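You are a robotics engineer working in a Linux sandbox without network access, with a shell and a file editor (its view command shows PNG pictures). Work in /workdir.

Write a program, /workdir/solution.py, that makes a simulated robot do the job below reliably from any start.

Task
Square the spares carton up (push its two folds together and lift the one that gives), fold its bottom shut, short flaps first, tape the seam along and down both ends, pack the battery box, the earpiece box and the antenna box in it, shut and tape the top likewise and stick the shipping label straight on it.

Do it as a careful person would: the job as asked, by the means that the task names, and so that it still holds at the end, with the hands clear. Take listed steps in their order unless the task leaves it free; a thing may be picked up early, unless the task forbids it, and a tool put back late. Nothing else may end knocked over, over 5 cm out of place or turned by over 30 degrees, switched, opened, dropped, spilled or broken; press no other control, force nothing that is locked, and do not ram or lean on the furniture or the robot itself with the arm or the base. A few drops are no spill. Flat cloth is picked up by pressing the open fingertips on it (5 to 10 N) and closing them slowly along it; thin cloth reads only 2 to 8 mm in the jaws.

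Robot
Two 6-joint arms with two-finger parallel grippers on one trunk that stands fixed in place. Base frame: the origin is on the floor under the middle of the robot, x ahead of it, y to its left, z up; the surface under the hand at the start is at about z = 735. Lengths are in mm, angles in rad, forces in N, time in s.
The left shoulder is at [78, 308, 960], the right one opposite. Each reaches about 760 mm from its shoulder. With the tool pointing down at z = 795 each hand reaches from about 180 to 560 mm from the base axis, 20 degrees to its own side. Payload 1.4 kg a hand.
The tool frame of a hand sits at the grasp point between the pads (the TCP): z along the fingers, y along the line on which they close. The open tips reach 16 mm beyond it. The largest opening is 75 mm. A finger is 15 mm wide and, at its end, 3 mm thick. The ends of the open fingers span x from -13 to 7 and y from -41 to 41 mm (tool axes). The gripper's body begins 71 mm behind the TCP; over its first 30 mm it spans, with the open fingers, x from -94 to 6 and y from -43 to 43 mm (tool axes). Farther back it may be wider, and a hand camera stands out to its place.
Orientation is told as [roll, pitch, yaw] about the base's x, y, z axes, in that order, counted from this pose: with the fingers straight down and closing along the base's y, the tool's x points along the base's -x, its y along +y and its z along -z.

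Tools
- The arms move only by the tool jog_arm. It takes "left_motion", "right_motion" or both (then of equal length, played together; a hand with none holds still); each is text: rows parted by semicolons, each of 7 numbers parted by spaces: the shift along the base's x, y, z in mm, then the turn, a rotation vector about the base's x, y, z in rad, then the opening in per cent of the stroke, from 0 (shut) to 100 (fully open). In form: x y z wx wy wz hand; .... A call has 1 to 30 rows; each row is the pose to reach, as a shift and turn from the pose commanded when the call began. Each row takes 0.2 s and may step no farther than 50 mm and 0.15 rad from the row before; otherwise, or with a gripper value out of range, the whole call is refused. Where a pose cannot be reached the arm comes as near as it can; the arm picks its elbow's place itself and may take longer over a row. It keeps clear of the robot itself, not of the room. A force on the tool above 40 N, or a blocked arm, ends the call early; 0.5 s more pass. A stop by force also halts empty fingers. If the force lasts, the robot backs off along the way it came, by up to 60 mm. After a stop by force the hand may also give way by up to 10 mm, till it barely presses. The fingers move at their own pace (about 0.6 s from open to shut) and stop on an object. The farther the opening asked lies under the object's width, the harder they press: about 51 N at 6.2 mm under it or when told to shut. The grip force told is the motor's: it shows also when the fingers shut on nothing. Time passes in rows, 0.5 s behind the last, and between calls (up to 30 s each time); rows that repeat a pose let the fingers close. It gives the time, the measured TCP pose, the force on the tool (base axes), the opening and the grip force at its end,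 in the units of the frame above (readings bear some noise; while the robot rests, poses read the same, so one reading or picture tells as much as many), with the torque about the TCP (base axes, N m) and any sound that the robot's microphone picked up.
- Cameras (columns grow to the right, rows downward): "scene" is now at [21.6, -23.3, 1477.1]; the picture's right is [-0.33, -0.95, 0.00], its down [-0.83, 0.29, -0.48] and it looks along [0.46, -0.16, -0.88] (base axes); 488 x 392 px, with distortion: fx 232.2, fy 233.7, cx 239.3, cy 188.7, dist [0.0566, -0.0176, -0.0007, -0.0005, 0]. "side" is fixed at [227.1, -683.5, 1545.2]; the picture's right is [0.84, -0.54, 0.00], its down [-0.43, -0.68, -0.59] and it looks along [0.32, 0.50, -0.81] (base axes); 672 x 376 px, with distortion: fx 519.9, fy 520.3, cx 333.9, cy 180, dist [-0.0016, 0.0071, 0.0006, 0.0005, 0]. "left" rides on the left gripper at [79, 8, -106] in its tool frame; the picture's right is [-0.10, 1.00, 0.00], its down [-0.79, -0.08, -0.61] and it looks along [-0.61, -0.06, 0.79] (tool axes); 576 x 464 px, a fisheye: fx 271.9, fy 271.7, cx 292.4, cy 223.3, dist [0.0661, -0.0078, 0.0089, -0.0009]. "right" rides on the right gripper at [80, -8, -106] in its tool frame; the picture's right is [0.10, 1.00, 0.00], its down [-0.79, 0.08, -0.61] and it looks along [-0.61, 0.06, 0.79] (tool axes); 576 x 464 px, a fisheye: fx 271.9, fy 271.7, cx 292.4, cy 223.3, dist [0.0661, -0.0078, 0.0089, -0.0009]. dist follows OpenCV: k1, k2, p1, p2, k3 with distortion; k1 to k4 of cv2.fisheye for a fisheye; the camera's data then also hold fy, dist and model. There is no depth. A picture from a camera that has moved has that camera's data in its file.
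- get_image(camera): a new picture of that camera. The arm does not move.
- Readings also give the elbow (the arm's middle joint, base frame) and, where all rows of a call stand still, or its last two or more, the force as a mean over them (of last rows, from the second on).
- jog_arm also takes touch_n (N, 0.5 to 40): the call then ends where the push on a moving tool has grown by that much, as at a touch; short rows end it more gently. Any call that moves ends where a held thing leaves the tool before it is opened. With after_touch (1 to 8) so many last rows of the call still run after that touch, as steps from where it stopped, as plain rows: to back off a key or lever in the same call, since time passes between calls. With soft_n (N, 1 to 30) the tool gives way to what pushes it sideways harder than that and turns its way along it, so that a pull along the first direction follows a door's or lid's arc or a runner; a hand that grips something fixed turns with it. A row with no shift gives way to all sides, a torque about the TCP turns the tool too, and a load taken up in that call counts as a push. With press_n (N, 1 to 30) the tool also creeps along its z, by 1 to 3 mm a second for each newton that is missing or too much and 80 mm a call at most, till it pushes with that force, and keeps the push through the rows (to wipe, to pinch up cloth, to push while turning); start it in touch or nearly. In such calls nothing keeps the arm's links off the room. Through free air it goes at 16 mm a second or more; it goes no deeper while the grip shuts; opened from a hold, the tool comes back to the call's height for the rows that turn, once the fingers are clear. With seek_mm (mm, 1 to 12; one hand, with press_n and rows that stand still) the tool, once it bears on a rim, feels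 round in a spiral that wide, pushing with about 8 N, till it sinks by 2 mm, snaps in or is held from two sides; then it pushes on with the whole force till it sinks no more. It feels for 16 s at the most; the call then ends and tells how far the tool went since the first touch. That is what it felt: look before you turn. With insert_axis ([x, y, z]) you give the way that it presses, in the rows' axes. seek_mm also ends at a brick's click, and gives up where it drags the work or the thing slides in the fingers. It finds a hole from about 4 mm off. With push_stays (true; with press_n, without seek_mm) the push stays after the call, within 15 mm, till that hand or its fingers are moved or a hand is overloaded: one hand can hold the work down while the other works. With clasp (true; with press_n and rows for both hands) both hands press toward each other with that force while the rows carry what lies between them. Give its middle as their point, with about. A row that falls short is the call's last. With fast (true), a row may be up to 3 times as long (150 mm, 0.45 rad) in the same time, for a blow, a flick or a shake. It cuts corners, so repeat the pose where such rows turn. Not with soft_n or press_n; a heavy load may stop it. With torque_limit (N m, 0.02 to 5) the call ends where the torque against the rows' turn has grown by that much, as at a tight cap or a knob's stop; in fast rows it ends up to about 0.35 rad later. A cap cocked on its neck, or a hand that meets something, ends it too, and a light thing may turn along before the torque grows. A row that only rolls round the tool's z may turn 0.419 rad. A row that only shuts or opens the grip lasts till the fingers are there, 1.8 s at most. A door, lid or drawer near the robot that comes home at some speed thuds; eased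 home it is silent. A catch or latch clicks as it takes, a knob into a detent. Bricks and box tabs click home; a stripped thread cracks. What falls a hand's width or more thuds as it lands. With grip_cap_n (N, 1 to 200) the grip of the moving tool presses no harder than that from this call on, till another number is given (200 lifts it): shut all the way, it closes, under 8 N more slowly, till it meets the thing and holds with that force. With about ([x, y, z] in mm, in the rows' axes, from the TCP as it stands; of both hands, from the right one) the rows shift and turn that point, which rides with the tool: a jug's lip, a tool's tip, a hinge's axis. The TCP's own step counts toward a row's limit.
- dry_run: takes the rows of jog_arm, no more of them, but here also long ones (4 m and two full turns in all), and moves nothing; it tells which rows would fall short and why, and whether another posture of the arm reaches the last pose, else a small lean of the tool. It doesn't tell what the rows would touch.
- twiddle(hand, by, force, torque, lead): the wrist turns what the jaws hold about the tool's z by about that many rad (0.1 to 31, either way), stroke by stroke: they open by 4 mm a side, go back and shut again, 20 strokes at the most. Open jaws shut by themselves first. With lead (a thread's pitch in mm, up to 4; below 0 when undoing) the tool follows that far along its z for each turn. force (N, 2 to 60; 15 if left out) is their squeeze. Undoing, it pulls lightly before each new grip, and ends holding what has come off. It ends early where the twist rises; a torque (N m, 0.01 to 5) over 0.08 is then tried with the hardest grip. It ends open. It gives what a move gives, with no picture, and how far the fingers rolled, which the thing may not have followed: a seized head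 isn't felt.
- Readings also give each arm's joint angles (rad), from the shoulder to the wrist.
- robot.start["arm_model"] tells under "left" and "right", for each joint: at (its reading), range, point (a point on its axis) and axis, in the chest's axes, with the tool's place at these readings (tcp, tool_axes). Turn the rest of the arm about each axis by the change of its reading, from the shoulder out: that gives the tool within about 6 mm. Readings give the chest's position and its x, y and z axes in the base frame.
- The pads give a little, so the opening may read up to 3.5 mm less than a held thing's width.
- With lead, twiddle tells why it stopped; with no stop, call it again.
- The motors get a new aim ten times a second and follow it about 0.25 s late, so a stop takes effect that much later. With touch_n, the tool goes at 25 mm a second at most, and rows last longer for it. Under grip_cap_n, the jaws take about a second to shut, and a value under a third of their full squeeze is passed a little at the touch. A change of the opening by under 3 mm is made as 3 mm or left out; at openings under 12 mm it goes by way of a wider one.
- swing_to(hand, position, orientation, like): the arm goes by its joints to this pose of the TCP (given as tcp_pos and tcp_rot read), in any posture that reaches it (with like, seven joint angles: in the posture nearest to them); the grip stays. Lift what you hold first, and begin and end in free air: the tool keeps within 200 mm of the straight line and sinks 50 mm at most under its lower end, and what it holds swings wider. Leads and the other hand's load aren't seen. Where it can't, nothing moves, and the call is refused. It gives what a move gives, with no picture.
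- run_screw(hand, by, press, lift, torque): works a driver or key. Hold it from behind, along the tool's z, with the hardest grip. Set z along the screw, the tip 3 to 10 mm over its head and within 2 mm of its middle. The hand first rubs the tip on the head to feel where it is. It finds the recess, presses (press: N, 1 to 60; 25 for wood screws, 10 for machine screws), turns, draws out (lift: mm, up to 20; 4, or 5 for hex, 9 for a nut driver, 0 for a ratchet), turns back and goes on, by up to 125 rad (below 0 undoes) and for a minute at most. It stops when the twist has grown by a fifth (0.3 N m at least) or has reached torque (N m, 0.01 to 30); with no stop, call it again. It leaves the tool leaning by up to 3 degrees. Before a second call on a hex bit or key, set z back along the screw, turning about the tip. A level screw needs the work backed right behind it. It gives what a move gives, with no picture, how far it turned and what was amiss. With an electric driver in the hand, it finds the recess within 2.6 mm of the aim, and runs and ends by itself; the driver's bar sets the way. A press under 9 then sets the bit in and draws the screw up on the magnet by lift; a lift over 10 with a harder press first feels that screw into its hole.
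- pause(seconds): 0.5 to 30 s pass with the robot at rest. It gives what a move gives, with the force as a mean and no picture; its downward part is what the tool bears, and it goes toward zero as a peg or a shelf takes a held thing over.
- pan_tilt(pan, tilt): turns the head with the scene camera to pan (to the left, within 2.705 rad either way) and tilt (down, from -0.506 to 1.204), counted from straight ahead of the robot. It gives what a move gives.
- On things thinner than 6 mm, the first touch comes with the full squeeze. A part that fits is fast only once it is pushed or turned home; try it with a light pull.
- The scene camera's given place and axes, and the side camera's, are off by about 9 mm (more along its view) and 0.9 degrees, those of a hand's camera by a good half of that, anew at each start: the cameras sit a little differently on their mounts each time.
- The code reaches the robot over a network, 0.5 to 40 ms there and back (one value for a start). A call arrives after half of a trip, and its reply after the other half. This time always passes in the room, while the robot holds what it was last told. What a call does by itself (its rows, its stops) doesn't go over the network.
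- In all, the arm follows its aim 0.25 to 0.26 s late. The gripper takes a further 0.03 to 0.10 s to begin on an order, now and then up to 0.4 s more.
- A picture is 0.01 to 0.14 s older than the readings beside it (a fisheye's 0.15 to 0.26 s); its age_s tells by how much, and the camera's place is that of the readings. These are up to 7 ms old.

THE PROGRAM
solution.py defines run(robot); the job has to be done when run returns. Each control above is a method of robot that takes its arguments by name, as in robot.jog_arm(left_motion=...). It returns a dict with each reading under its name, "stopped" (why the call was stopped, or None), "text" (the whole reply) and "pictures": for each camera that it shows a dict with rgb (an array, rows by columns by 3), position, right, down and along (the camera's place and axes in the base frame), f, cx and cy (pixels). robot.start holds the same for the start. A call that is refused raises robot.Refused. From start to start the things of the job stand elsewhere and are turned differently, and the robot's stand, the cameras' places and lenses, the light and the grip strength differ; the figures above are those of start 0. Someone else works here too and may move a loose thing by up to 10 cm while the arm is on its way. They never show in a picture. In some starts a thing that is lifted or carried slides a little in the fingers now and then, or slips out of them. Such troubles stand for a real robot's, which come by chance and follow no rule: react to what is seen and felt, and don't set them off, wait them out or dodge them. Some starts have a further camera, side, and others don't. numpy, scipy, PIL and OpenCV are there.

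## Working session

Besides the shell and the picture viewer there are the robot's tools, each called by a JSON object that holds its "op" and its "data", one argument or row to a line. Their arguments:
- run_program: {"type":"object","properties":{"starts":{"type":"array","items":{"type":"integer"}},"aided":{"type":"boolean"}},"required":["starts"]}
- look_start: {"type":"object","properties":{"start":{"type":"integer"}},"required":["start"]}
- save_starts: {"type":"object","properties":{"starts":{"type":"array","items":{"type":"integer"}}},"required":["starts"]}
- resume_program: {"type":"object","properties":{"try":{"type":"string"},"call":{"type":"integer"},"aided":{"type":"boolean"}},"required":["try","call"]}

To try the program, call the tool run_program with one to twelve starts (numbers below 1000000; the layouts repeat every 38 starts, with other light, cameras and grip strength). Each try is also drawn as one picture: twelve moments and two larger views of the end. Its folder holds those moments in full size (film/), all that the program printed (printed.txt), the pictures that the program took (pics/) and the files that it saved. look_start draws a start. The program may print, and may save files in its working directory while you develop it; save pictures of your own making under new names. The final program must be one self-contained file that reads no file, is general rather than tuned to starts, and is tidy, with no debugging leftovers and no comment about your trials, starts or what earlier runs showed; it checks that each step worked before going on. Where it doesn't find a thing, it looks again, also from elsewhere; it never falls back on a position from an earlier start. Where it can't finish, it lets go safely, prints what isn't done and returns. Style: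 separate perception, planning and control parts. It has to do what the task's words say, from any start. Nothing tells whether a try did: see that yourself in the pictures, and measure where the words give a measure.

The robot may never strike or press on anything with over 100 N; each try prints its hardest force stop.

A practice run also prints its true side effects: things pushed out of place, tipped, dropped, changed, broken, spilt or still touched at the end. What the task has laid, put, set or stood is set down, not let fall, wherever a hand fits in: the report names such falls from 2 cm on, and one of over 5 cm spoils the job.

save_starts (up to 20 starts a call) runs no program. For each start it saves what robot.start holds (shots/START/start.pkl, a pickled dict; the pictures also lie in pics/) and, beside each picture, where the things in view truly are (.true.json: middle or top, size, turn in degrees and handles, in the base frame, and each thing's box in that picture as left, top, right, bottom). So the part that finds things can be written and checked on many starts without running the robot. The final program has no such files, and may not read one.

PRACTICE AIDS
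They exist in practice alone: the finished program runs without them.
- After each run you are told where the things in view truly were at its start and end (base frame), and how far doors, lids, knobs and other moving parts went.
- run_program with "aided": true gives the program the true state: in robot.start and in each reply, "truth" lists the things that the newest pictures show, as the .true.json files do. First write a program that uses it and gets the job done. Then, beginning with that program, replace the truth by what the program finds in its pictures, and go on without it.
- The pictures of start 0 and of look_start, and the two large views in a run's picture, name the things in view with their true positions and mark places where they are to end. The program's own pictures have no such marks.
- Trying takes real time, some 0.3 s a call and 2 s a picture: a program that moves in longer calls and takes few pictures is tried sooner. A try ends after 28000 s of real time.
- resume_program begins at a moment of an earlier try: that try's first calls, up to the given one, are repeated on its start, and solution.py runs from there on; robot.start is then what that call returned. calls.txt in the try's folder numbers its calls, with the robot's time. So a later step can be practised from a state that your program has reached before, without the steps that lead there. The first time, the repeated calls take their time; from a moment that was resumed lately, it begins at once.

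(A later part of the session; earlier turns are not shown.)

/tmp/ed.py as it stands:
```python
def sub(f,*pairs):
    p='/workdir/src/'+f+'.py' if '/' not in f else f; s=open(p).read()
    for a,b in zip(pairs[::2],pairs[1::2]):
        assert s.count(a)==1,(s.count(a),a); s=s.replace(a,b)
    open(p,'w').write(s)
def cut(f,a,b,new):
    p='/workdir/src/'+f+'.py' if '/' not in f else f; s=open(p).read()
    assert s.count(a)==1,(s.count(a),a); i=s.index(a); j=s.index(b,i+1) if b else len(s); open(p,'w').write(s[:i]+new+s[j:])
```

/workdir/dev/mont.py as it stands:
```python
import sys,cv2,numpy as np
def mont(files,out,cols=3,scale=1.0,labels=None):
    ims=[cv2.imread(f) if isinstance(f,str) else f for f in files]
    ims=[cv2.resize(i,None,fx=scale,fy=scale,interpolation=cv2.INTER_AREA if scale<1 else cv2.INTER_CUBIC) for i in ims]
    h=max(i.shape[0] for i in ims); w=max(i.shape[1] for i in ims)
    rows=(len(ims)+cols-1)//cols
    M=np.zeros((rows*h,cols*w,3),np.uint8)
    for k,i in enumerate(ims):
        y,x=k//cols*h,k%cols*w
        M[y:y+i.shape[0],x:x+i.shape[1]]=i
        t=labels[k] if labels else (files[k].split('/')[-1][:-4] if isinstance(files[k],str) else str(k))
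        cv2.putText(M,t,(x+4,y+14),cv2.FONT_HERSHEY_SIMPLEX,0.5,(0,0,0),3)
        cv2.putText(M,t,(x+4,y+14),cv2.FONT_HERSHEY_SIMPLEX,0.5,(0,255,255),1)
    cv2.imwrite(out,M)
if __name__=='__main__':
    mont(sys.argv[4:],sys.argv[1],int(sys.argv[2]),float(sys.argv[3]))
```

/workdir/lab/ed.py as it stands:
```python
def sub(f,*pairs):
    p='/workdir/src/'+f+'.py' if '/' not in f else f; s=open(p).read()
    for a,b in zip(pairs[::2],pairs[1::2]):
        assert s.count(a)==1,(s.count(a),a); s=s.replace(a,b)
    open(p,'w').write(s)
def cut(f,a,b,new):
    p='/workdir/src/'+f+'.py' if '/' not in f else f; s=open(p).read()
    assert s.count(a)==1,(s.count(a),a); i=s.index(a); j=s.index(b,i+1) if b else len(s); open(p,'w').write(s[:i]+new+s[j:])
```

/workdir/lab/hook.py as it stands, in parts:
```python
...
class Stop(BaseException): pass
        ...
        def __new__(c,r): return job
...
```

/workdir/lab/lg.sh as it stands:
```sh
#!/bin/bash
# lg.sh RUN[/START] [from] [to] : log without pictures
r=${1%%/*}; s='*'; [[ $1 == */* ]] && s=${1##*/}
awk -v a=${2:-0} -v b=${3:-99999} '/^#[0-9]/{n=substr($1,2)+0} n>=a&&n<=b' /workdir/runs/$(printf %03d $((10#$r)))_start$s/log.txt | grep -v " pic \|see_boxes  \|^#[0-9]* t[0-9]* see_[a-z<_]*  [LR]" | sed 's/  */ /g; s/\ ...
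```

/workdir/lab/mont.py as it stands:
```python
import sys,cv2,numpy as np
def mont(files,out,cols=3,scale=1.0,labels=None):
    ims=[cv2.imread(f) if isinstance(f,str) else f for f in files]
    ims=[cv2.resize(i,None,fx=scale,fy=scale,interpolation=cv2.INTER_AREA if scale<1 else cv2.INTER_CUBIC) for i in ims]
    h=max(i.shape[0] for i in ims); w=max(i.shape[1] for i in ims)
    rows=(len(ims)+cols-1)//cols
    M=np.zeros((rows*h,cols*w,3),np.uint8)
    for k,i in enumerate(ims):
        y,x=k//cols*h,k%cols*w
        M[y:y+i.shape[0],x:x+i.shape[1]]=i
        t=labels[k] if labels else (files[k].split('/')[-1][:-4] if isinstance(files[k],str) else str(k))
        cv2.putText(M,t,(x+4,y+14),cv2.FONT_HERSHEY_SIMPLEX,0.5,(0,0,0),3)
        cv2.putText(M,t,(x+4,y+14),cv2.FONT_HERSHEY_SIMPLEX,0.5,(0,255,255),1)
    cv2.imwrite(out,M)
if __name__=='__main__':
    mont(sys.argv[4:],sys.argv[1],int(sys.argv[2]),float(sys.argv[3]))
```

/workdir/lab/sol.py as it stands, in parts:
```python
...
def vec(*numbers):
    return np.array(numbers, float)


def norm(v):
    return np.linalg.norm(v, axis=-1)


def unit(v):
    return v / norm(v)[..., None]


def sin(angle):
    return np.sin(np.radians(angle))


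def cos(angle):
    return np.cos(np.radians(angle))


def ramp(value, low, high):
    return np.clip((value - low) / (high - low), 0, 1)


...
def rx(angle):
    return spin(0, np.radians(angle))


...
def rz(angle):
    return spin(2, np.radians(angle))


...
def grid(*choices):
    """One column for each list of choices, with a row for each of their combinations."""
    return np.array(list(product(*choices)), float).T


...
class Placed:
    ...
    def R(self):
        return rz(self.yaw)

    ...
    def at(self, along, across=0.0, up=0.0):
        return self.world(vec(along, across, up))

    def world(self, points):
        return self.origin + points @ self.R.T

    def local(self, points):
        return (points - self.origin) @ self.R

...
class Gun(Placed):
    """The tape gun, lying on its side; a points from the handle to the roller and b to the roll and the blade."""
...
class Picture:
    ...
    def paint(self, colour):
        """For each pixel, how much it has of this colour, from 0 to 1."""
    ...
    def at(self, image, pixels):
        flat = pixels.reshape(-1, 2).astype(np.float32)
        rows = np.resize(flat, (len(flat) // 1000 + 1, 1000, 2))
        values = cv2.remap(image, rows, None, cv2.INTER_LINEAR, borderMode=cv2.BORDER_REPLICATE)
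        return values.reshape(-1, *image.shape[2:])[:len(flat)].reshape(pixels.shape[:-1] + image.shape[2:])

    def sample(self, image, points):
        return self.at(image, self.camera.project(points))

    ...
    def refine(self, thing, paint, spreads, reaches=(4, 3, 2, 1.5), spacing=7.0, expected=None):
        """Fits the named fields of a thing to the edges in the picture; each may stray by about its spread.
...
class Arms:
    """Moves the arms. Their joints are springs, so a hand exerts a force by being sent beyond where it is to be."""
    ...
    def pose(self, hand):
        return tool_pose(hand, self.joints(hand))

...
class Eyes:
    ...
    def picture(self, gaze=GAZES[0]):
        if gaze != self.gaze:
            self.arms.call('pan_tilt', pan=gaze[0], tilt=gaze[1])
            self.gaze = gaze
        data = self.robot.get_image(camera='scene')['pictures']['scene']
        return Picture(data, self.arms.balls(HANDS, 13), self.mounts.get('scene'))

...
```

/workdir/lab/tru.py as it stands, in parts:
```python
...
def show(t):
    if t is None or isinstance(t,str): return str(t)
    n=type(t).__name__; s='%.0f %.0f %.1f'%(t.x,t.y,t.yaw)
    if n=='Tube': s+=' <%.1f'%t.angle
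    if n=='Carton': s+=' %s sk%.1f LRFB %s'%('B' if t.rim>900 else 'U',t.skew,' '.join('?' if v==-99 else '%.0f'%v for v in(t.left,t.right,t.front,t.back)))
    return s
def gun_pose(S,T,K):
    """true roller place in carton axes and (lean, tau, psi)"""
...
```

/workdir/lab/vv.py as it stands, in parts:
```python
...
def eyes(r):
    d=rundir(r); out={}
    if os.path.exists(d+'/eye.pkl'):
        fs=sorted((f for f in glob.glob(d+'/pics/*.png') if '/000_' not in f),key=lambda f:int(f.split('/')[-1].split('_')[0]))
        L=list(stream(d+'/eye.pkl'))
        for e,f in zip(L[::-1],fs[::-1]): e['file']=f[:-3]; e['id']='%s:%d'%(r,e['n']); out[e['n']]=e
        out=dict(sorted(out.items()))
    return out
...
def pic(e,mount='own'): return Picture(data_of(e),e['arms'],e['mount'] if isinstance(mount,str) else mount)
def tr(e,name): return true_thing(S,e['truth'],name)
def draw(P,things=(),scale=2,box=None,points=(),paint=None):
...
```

View /tmp/v.png

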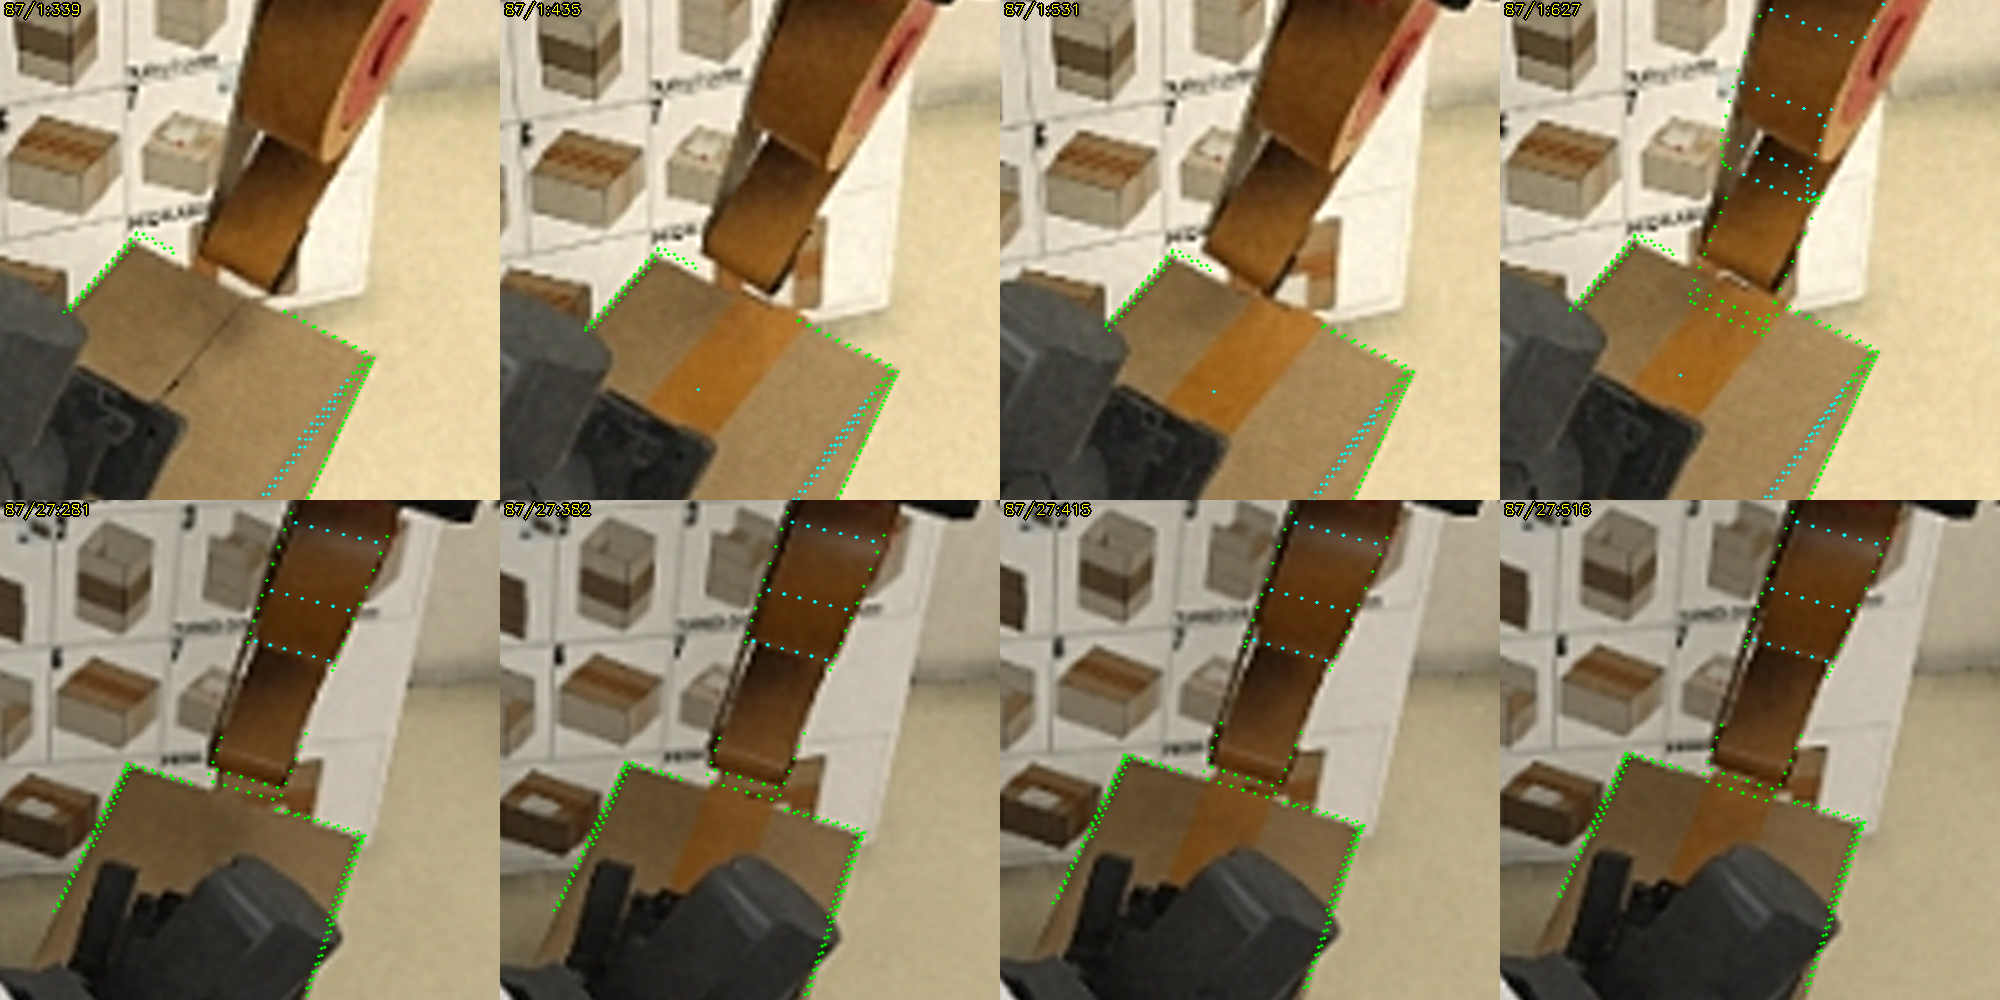

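```bash
cd /workdir; export OMP_NUM_THREADS=1 PYTHONPATH=$PYTHONPATH:lab:tmp; cat > tmp/r2.py <<'E'
from vv import *
def find(picture,roller,axes):
    across,up=axes[:,2],axes@unit(vec(-52,42,0))
    below=unit(np.cross(across,roller-picture.camera.position)); below*=-np.sign(below[2])
    side,height=grid((-1,1),range(0,45,3))[:,:,None]
    rim=np.r_[roller+axes@vec(-8,-11,0)+24*side*across+height*up, roller+13.5*below+np.arange(-21,22,2)[:,None]*across]
    out=np.r_[side*across,[below]*22]
    shifts=grid(range(-40,41),range(-40,41),[0]).T[:,None]
    inner,outer=(picture.sample(picture.rgb,rim+shifts+by*out) for by in(-3,3))
    steps=ramp(norm(outer-inner)/(inner.mean(-1)+30),0,1)**0.5
    tape=picture.paint('tape')
    scores=(steps*(picture.sample(tape,rim+shifts-4*out)+picture.sample(tape,rim+shifts-10*out))/2).mean(1)
    return roller+shifts[scores.argmax(),0],scores.max(),rim+shifts[scores.argmax(),0]
ims=[];lab=[]
for r in('87/1','87/27'):
    E=eyes(r); L=[e for e in E.values() if e['cam']=='scene' and e['who'][:3] in('sig','run')]
    for e in L:
        K=tr(e,'carton')
        if not isinstance(K,Carton): continue
        g=gun_pose(S,e['truth'],K)
        if g is None or not 60<g[0][0]<125 or g[0][2]<5: continue
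        P=pic(e); A=Arms.__new__(Arms); A.state=e['state']; p,R=A.pose('right'); axes=R@e['grasp'].T; p=p+axes@(Gun.ROLLER-Gun.GRIP)
        c=K.world(g[0]); p0=p.copy(); p[2]=c[2]
        q,sc,rim=find(P,p,axes)
        K2,sh,ft=P.refine(e['things']['carton'],P.paint('brown'),dict(x=6,y=6,yaw=3))
        print(e['id'],e['who'][:3],'true',g[0].round(),g[1].round(),'err',(K.local(q)-g[0])[:2].round(),'rel',(K2.local(q)-g[0])[:2].round(),'%.2f | %.2f'%(sc,ft))
        if len(ims)<8+8*(r=='87/27') and g[0][0]<125: ims.append(draw(P,[],4,(c,30),rim[::3])); lab.append(e['id'])
mont(ims,'/tmp/v.png',8,1,lab)
E
python3 tmp/r2.py | sed 's/  */ /g'
```

```text
87/1:339 sig true [97. 3. 52.] [15. 2. 2.] err [-1. -2.] rel [-3. -7.] 0.86 | 0.86
87/1:353 run true [123. 2. 40.] [25. 3. 1.] err [-22. -7.] rel [-24. -11.] 0.79 | 0.79
87/1:356 run true [113. -6. 17.] [26. 1. 1.] err [-3. -2.] rel [-5. -7.] 0.71 | 0.84
87/1:359 run true [87. -1. 17.] [30. 1. 1.] err [-2. -3.] rel [-4. -8.] 0.69 | 0.88
87/1:435 sig true [97. 19. 53.] [15. 7. 1.] err [-3. -5.] rel [-4. -9.] 0.79 | 0.86
87/1:449 run true [122. 3. 37.] [25. 3. 2.] err [-19. -8.] rel [-21. -11.] 0.79 | 0.83
87/1:452 run true [115. -4. 17.] [25. 2. 1.] err [ 6. -2.] rel [ 4. -6.] 0.69 | 0.84
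87/1:455 run true [91. -2. 17.] [31. 1. 2.] err [ 7. -2.] rel [ 5. -6.] 0.69 | 0.87
87/1:531 sig true [97. 28. 49.] [16. 8. 3.] err [-2. -4.] rel [-3. -9.] 0.76 | 0.84
87/1:545 run true [122. 3. 33.] [25. 2. 1.] err [-18. -9.] rel [-19. -14.] 0.76 | 0.83
87/1:548 run true [115. -5. 17.] [26. -0. 2.] err [ 5. -1.] rel [ 4. -5.] 0.67 | 0.81
87/1:551 run true [91. 1. 17.] [31. 1. 1.] err [ 6. -5.] rel [ 4. -9.] 0.65 | 0.86
87/1:627 sig true [97. 4. 50.] [15. 2. 1.] err [-1. -1.] rel [-3. -6.] 0.82 | 0.81
87/1:641 run true [123. -0. 38.] [26. 3. 2.] err [-22. -5.] rel [-23. -9.] 0.83 | 0.76
87/1:644 run true [114. -5. 17.] [25. 2. -1.] err [6. 1.] rel [ 5. -4.] 0.70 | 0.82
87/1:647 run true [91. 1. 17.] [31. 2. 0.] err [ 6. -0.] rel [ 5. -5.] 0.69 | 0.84
87/1:722 sig true [96. 5. 50.] [15. 2. -1.] err [ 1. -3.] rel [-1. -7.] 0.81 | 0.82
87/1:739 run true [118. -8. 18.] [27. 0. 1.] err [6. 1.] rel [ 4. -4.] 0.72 | 0.80
87/1:742 run true [92. -4. 17.] [31. 0. 1.] err [ 7. -0.] rel [ 5. -5.] 0.71 | 0.80
87/27:281 sig true [91. 4. 63.] [15. 1. 2.] err [-4. -3.] rel [-2. -3.] 0.77 | 0.75
87/27:298 run true [102. -12. 17.] [24. -0. -1.] err [-4. -5.] rel [-3. -5.] 0.41 | 0.77
87/27:301 run true [73. -6. 17.] [29. -0. -1.] err [ 1. -3.] rel [ 2. -3.] 0.57 | 0.77
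87/27:382 sig true [90. 2. 62.] [15. 1. 1.] err [-2. -3.] rel [-0. -3.] 0.73 | 0.74
87/27:415 sig true [87. -0. 59.] [14. 1. 2.] err [-1. -3.] rel [ 1. -3.] 0.71 | 0.74
87/27:429 run true [123. 0. 45.] [27. 2. 2.] err [-31. -1.] rel [-29. -0.] 0.65 | 0.68
87/27:432 run true [105. -7. 17.] [25. 1. -1.] err [-24. 2.] rel [-22. 2.] 0.39 | 0.76
87/27:435 run true [78. 0. 18.] [30. 1. 1.] err [-9. -4.] rel [-7. -4.] 0.62 | 0.75
87/27:516 sig true [85. -0. 59.] [14. 1. 2.] err [-2. -3.] rel [-1. -3.] 0.71 | 0.75
87/27:530 run true [123. 1. 46.] [27. 2. 1.] err [-31. 1.] rel [-30. 0.] 0.66 | 0.69
87/27:533 run true [104. -8. 17.] [24. -0. 1.] err [-30. 3.] rel [-30. 3.] 0.37 | 0.73
87/27:536 run true [74. -1. 18.] [29. 1. 0.] err [-2. -3.] rel [-2. -4.] 0.59 | 0.72
87/27:618 sig true [84. -1. 59.] [13. 1. 3.] err [-3. -2.] rel [-1. -2.] 0.71 | 0.73
87/27:635 run true [102. -12. 18.] [24. 1. 0.] err [-32. 11.] rel [-30. 11.] 0.34 | 0.68
87/27:638 run true [77. -2. 18.] [29. 2. -1.] err [-5. -3.] rel [-4. -3.] 0.61 | 0.67
```

View /tmp/v.png

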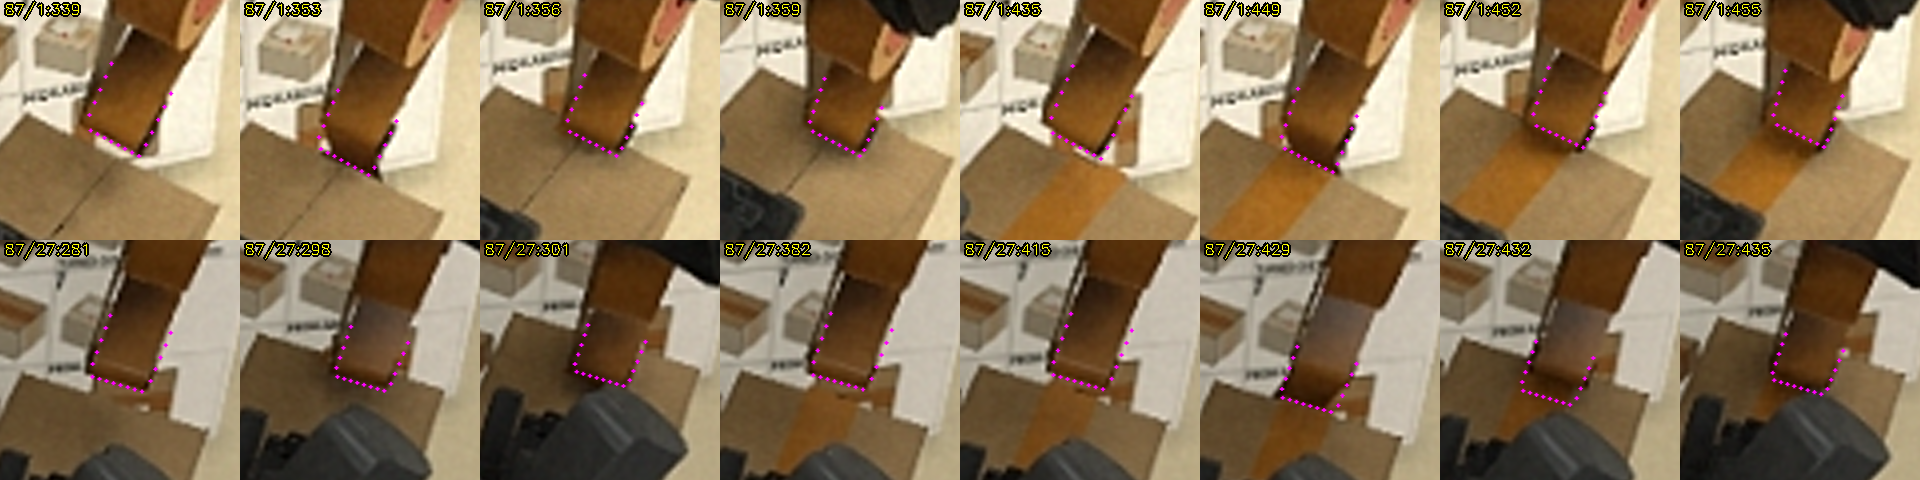

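```bash
cd /workdir; export OMP_NUM_THREADS=1 PYTHONPATH=$PYTHONPATH:lab:tmp; cat > tmp/r3.py <<'E'
from vv import *
ims=[];lab=[]
for r,n in(('87/1',339),('87/1',531),('87/27',281)):
    e=eyes(r)[n]; K=tr(e,'carton'); c,x=gun_pose(S,e['truth'],K); P=pic(e)
    G=K.R@rz(x[2])@rx(x[1])@np.column_stack([(sin(x[0]),0,-cos(x[0])),(cos(x[0]),0,sin(x[0])),(0,-1,0)]); c=K.world(c)
    K2,sh,ft=P.refine(e['things']['carton'],P.paint('brown'),dict(x=6,y=6,yaw=3)); print(show(K),show(K2),show(e['things']['carton']))
    pts=[c+G@(vec(-11.4,-6.3,k)+h*unit(vec(-50,90,0))) for k in(-24,24) for h in range(0,80,10)]+[K.at(s,k,4) for s in range(3,124,20) for k in(-88,0,88)]+[K2.at(s,0,4) for s in range(13,124,20)]
    ims.append(draw(P,[],8,(K.at(110,0,10),42),pts)); lab.append(e['id'])
mont(ims,'/tmp/v.png',3,1,lab)
E
python3 tmp/r3.py
```

```text
478 -170 -42.0 B sk2.0 LRFB 90 90 90 89 482 -169 -41.4 B sk-1.3 LRFB 90 90 90 90 481 -169 -41.4 B sk-1.3 LRFB 90 90 90 90
478 -170 -42.0 B sk2.0 LRFB 90 90 90 90 481 -169 -41.4 B sk0.0 LRFB 90 90 90 90 481 -169 -41.4 B sk0.0 LRFB 90 90 90 90
467 -230 -29.0 B sk-1.5 LRFB 90 91 90 90 466 -228 -29.3 B sk0.0 LRFB 90 91 90 90 467 -230 -29.0 B sk0.0 LRFB 90 91 90 90
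```

View /tmp/v.png

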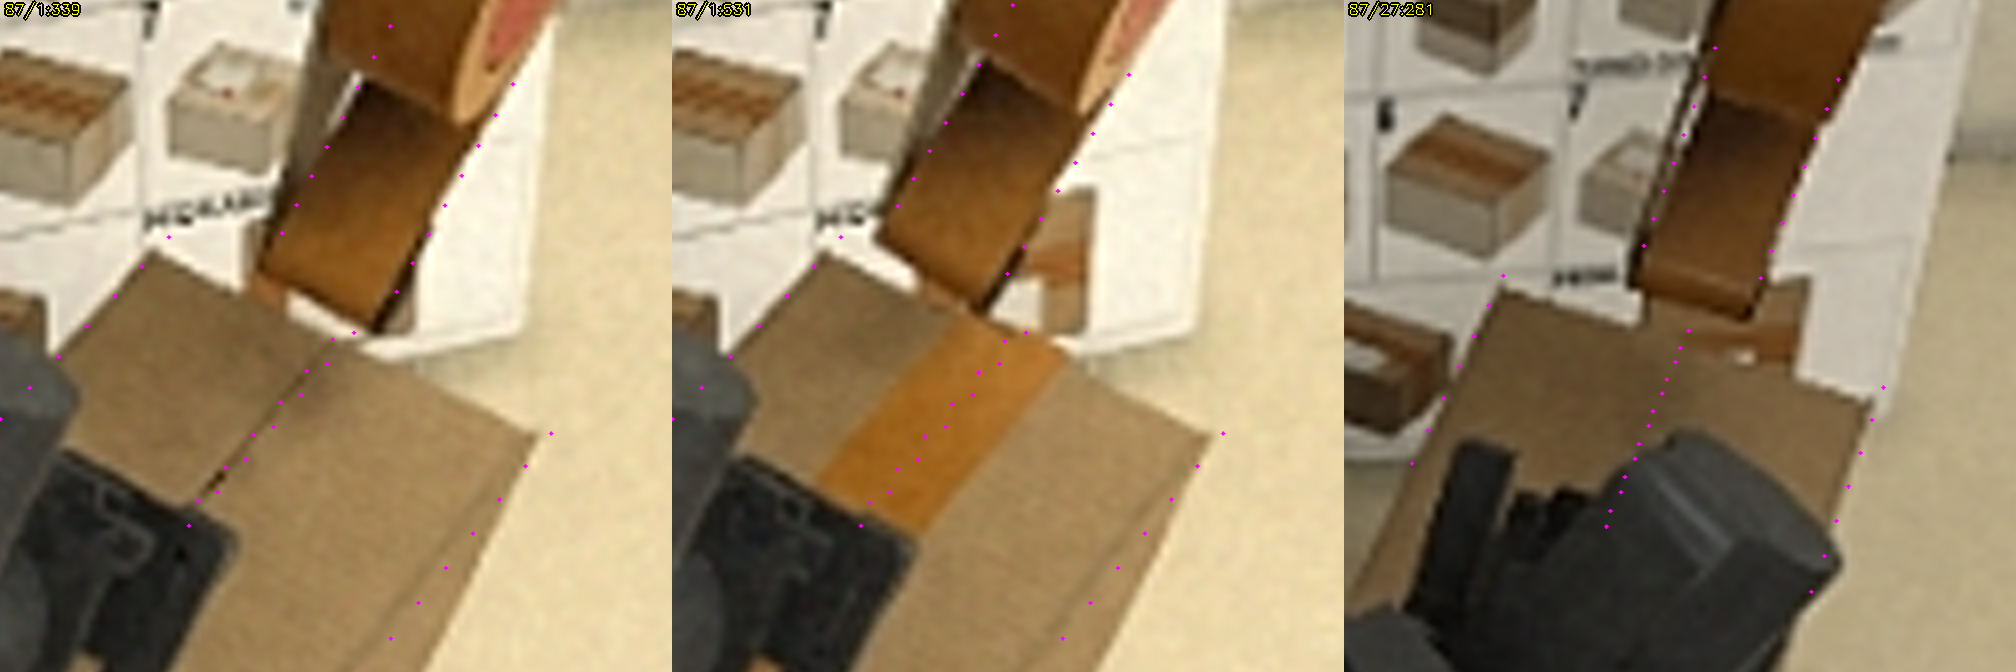

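```bash
cd /workdir; export OMP_NUM_THREADS=1 PYTHONPATH=$PYTHONPATH:lab:tmp; python3 - <<'E'
from ed import *
cut('tmp/r2.py','def find(','ims=[]','''def find(picture,roller,axes):
    across=axes[:,2]
    below=unit(np.cross(across,roller-picture.camera.position)); below*=-np.sign(below[2])
    side,height=grid((-1,1),range(0,60,3))[:,:,None]
    rim=np.r_[(vec(-11.5,-6.5,0)+24*side*EZ+height*vec(-0.49,0.87,0))@axes.T, 13.5*below+np.arange(-21,22,2)[:,None]*across]
    out=np.r_[side*across,[below]*22]
    places=roller+grid(range(-30,31),range(-40,41),[0]).T[:,None]
    deep,inner,outer=(picture.sample(picture.rgb,places+rim+by*out) for by in(-8,-2.5,2.5))
    step,blur=(np.sqrt(ramp(norm(other-deep)/(deep.mean(-1)+30),0,0.5)) for other in(outer,inner))
    scores=((step-0.7*blur)*(0.3+0.7*picture.sample(picture.paint('tape'),places+rim-8*out))).mean(1)
    return places[scores.argmax(),0],scores.max(),rim+places[scores.argmax(),0]
''')
E
python3 tmp/r2.py | sed 's/  */ /g' | cut -d' ' -f1,2,10-
```

```text
87/1:339 sig err [-3. 2.] rel [-5. -3.] 0.54 | 0.86
87/1:353 run err [6. 3.] rel [ 4. -2.] 0.51 | 0.79
87/1:356 run err [6. 3.] rel [ 4. -2.] 0.48 | 0.84
87/1:359 run err [7. 3.] rel [ 5. -2.] 0.47 | 0.88
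87/1:435 sig err [-4. -1.] rel [-6. -6.] 0.53 | 0.86
87/1:449 run err [-19. -3.] rel [-20. -7.] 0.53 | 0.83
87/1:452 run err [-11. -2.] rel [-13. -6.] 0.52 | 0.84
87/1:455 run err [-12. -2.] rel [-14. -6.] 0.50 | 0.87
87/1:531 sig err [10. 1.] rel [ 9. -4.] 0.54 | 0.84
87/1:545 run err [-19. -5.] rel [-20. -9.] 0.55 | 0.83
87/1:548 run err [-12. -2.] rel [-14. -7.] 0.52 | 0.81
87/1:551 run err [-10. -4.] rel [-12. -9.] 0.49 | 0.86
87/1:627 sig err [7. 4.] rel [ 5. -1.] 0.52 | 0.81
87/1:641 run err [-21. -1.] rel [-22. -6.] 0.52 | 0.76
87/1:644 run err [-12. -1.] rel [-14. -5.] 0.51 | 0.82
87/1:647 run err [-10. -1.] rel [-12. -5.] 0.50 | 0.84
87/1:722 sig err [9. 3.] rel [ 7. -2.] 0.53 | 0.82
87/1:739 run err [-13. -0.] rel [-15. -5.] 0.51 | 0.80
87/1:742 run err [-8. -0.] rel [-10. -5.] 0.50 | 0.80
87/27:281 sig err [ 9. -0.] rel [10. -1.] 0.56 | 0.75
87/27:298 run err [-8. -3.] rel [-6. -2.] 0.29 | 0.77
87/27:301 run err [ 9. -1.] rel [10. -1.] 0.53 | 0.77
87/27:382 sig err [-4. -0.] rel [-3. -0.] 0.56 | 0.74
87/27:415 sig err [22. -0.] rel [24. 0.] 0.59 | 0.74
87/27:429 run err [-13. -2.] rel [-11. -2.] 0.31 | 0.68
87/27:432 run err [-11. -2.] rel [-9. -2.] 0.30 | 0.76
87/27:435 run err [ 5. -2.] rel [ 6. -2.] 0.54 | 0.75
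87/27:516 sig err [11. -0.] rel [12. -0.] 0.60 | 0.75
87/27:530 run err [ 1. -1.] rel [ 2. -1.] 0.30 | 0.69
87/27:533 run err [-10. -1.] rel [-9. -2.] 0.31 | 0.73
87/27:536 run err [ 9. -2.] rel [ 9. -3.] 0.55 | 0.72
87/27:618 sig err [10. 1.] rel [11. -0.] 0.60 | 0.73
87/27:635 run err [47. -3.] rel [49. -3.] 0.29 | 0.68
87/27:638 run err [ 7. -3.] rel [ 8. -3.] 0.54 | 0.67
```

```bash
cd /workdir; export OMP_NUM_THREADS=1 PYTHONPATH=$PYTHONPATH:lab:tmp; python3 - <<'E'
from ed import *
cut('tmp/r2.py','    step,blur=','    return places','''    step,blur=(np.sqrt(ramp(norm(other-inner)/(deep.mean(-1)+30),0,1)) for other in(outer,deep))
    scores=((step-blur*np.abs(out@across))*(0.3+0.7*picture.sample(picture.paint('tape'),places+rim-8*out))).mean(1)
''')
E
python3 tmp/r2.py | sed 's/  */ /g' | cut -d' ' -f1,2,10- | grep sig; W=170 lab/lg.sh 87/1 339 405 | grep -v "^#.* R\[.*w21.. *$"
```

```text
87/1:339 sig err [-2. 1.] rel [-4. -4.] 0.57 | 0.86
87/1:435 sig err [-2. -2.] rel [-3. -6.] 0.55 | 0.86
87/1:531 sig err [-3. -3.] rel [-4. -7.] 0.54 | 0.84
87/1:627 sig err [-2. 1.] rel [-4. -3.] 0.54 | 0.81
87/1:722 sig err [-0. 0.] rel [-2. -4.] 0.55 | 0.82
87/27:281 sig err [-3. -1.] rel [-2. -2.] 0.56 | 0.75
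87/27:382 sig err [-3. -1.] rel [-1. -1.] 0.57 | 0.74
87/27:415 sig err [14. -0.] rel [15. -0.] 0.55 | 0.74
87/27:516 sig err [15. -1.] rel [16. -0.] 0.56 | 0.75
87/27:618 sig err [13. 0.] rel [15. -0.] 0.55 | 0.73
 ROLLER read [97.2 5.7 48.4] true [94.8 -2. 52. ] [15. 1.7 1.1]
 aim (161.5, -54, 14) read [169. 5. -43.] F [0. 0. -1.] true [169. 8. -40.] [16. 3. 1.]
#343 t586 move R[575 -244 1063] F[8 -4 -3] w21.8 {'heard': 'rip'} | 476 -168 -42.0 B sk2.0 LRFB 90 90 90 89
 aim (136.5, -50, 14, -7) read [126. 4. -45.] F [-6. -1. -1.] true [136. 6. -40.] [14. 3. 1.]
#346 t587 move R[571 -243 1082] F[3 -3 -6] w21.8 {'heard': 'rip'} | 471 -166 -42.0 B sk2.0 LRFB 90 90 90 89
 aim (136.5, -25, 14, -7) read [121. 1. -26.] F [-6. -1. 0.] true [135. 2. -22.] [13. 2. 3.]
#349 t588 move R[564 -237 1104] F[5 -4 -6] w21.8 | 470 -164 -42.0 B sk2.0 LRFB 90 90 90 90
 aim (136.5, -3, 16, -7) read [117. 1. -3.] F [-6. -1. -0.] true [133. 2. 0.] [15. 2. 5.]
#352 t592 move R[536 -218 1136] F[2 0 -3] w21.8 {'heard': 'rip'} | 476 -170 -42.0 B sk2.0 LRFB 90 90 90 90
 aim (115.5, 24, 24) read [123. -1. 36.] F [0. -0. -1.] true [123. 2. 40.] [25. 3. 1.]
#355 t594 move R[527 -212 1112] F[-4 0 -2] w21.8 {'heard': 'rip'} 
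 aim (115.5, 17, 26, 0, 8) read [111. -10. 12.] F [0. 0. -8.] true [113. -6. 17.] [26. 1. 1.]
#358 t595 move R[500 -180 1106] F[4 -1 5] w21.8 {'heard': 'rip'} 
 aim (90, 17, 31, -1, 8) read [85. -3. 11.] F [-1. 0. -8.] true [89. 0. 17.] [31. 1. 1.]
#361 t598 move R[464 -146 1100] F[1 -1 4] w21.8 {'heard': 'rip'} 
 aim (50, 17, 35, -1, 8) read [48. -3. 11.] F [-1. 0. -8.] true [51. 1. 18.] [35. 1. 0.]
#364 t600 run L[370 -37 972] F[2 -4 0] w74.8 
#365 t602 run L[529 4 1001] F[-7 0 -1] | 477 -170 -42.0 B sk2.0 LRFB 90 90 90 90
#366 t604 move R[431 -112 1098] F[-1 -3 1] w21.8 {'heard': 'rip'} 
 aim (10, 17, 37, -1, 8) read [5. 4. 11.] F [-1. -1. -7.] true [8. 6. 17.] [37. 1. 2.]
#369 t606 move R[393 -81 1097] F[2 -1 0] w21.8 {'heard': 'rip, rip'} 
 aim (-35, 17, 38, -1, 8) read [-42. 2. 12.] F [-1. -1. -7.] true [-38. 4. 18.] [38. 1. 2.]
#372 t608 move R[352 -46 1093] F[0 -1 2] w21.8 {'heard': 'rip'} 
 aim (-80, 17, 41, -1, 8) read [-87. 0. 12.] F [-0. 0. -8.] true [-84. 3. 18.] [41. 1. 2.]
#375 t610 run L[498 -89 929] F[-1 1 16] | 476 -170 -42.0 B sk2.0 LRFB 90 90 90 90
#376 t612 move R[327 -26 1092] F[-2 -3 0] w21.8 {'heard': 'rip'} 
 aim (-115.5, 17, 41, -1, 8) read [-118. -3. 12.] F [-1. -0. -7.] true [-118. -3. 17.] [42. 1. 1.]
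#379 t616 move R[302 1 1080] F[1 0 -2] w21.8 | None
 aim (-148.5, -8, 43) read [-148. 8. 3.] F [1. 0. -2.] true [-144. 10. 4.] [43. 3. 1.]
#382 t617 move R[325 -40 1080] F[0 1 -3] w21.8 {'heard': 'snap'} | 478 -170 -42.0 B sk2.0 LRFB 90 90 90 90
 aim (-136.5, -8, 43, 6.5) read [-81. -32. 20.] F [1. -0. -2.] true [-77. -29. 23.] [53. -0. -5.]
 aim (-136.5, -26, 43, 6.5) read [-73. -13. 15.] F [1. 1. -4.] true [-71. -10. 18.] [54. 1. -6.]
#388 t620 move R[347 -20 1065] F[-2 0 2] w21.8 {'heard': 'rip'} 
 aim (-136.5, -50, 44, 6.5) read [-66. 2. 15.] F [1. 1. -7.] true [-62. 5. 18.] [57. 4. -7.]
 aim (-136.5, -50, 41, 6.5) read [-62. 4. 15.] F [0. 0. -6.] true [-59. 6. 19.] [55. 4. -6.]
#394 t622 move R[360 -35 1077] F[0 0 0] w21.8 {'heard': 'rip'} 
 aim (-136.5, -50, 38, 6.5) read [-59. 6. 16.] F [-1. -0. -6.] true [-57. 8. 18.] [51. 5. -6.]
 aim (-136.5, -50, 35, 6.5) read [-58. 8. 16.] F [-0. -0. -6.] true [-56. 9. 18.] [48. 6. -7.]
 aim (-136.5, -50, 32, 6.5) read [-56. 9. 17.] F [-1. -0. -5.] true [-56. 8. 19.] [45. 7. -7.]
#403 t626 move R[374 -60 1096] F[3 1 2] w21.8 | None
 aim (-136.5, -50, 29, 6.5) read [-57. 10. 17.] F [-0. -0. -5.] true [-53. 11. 19.] [42. 8. -6.]
```

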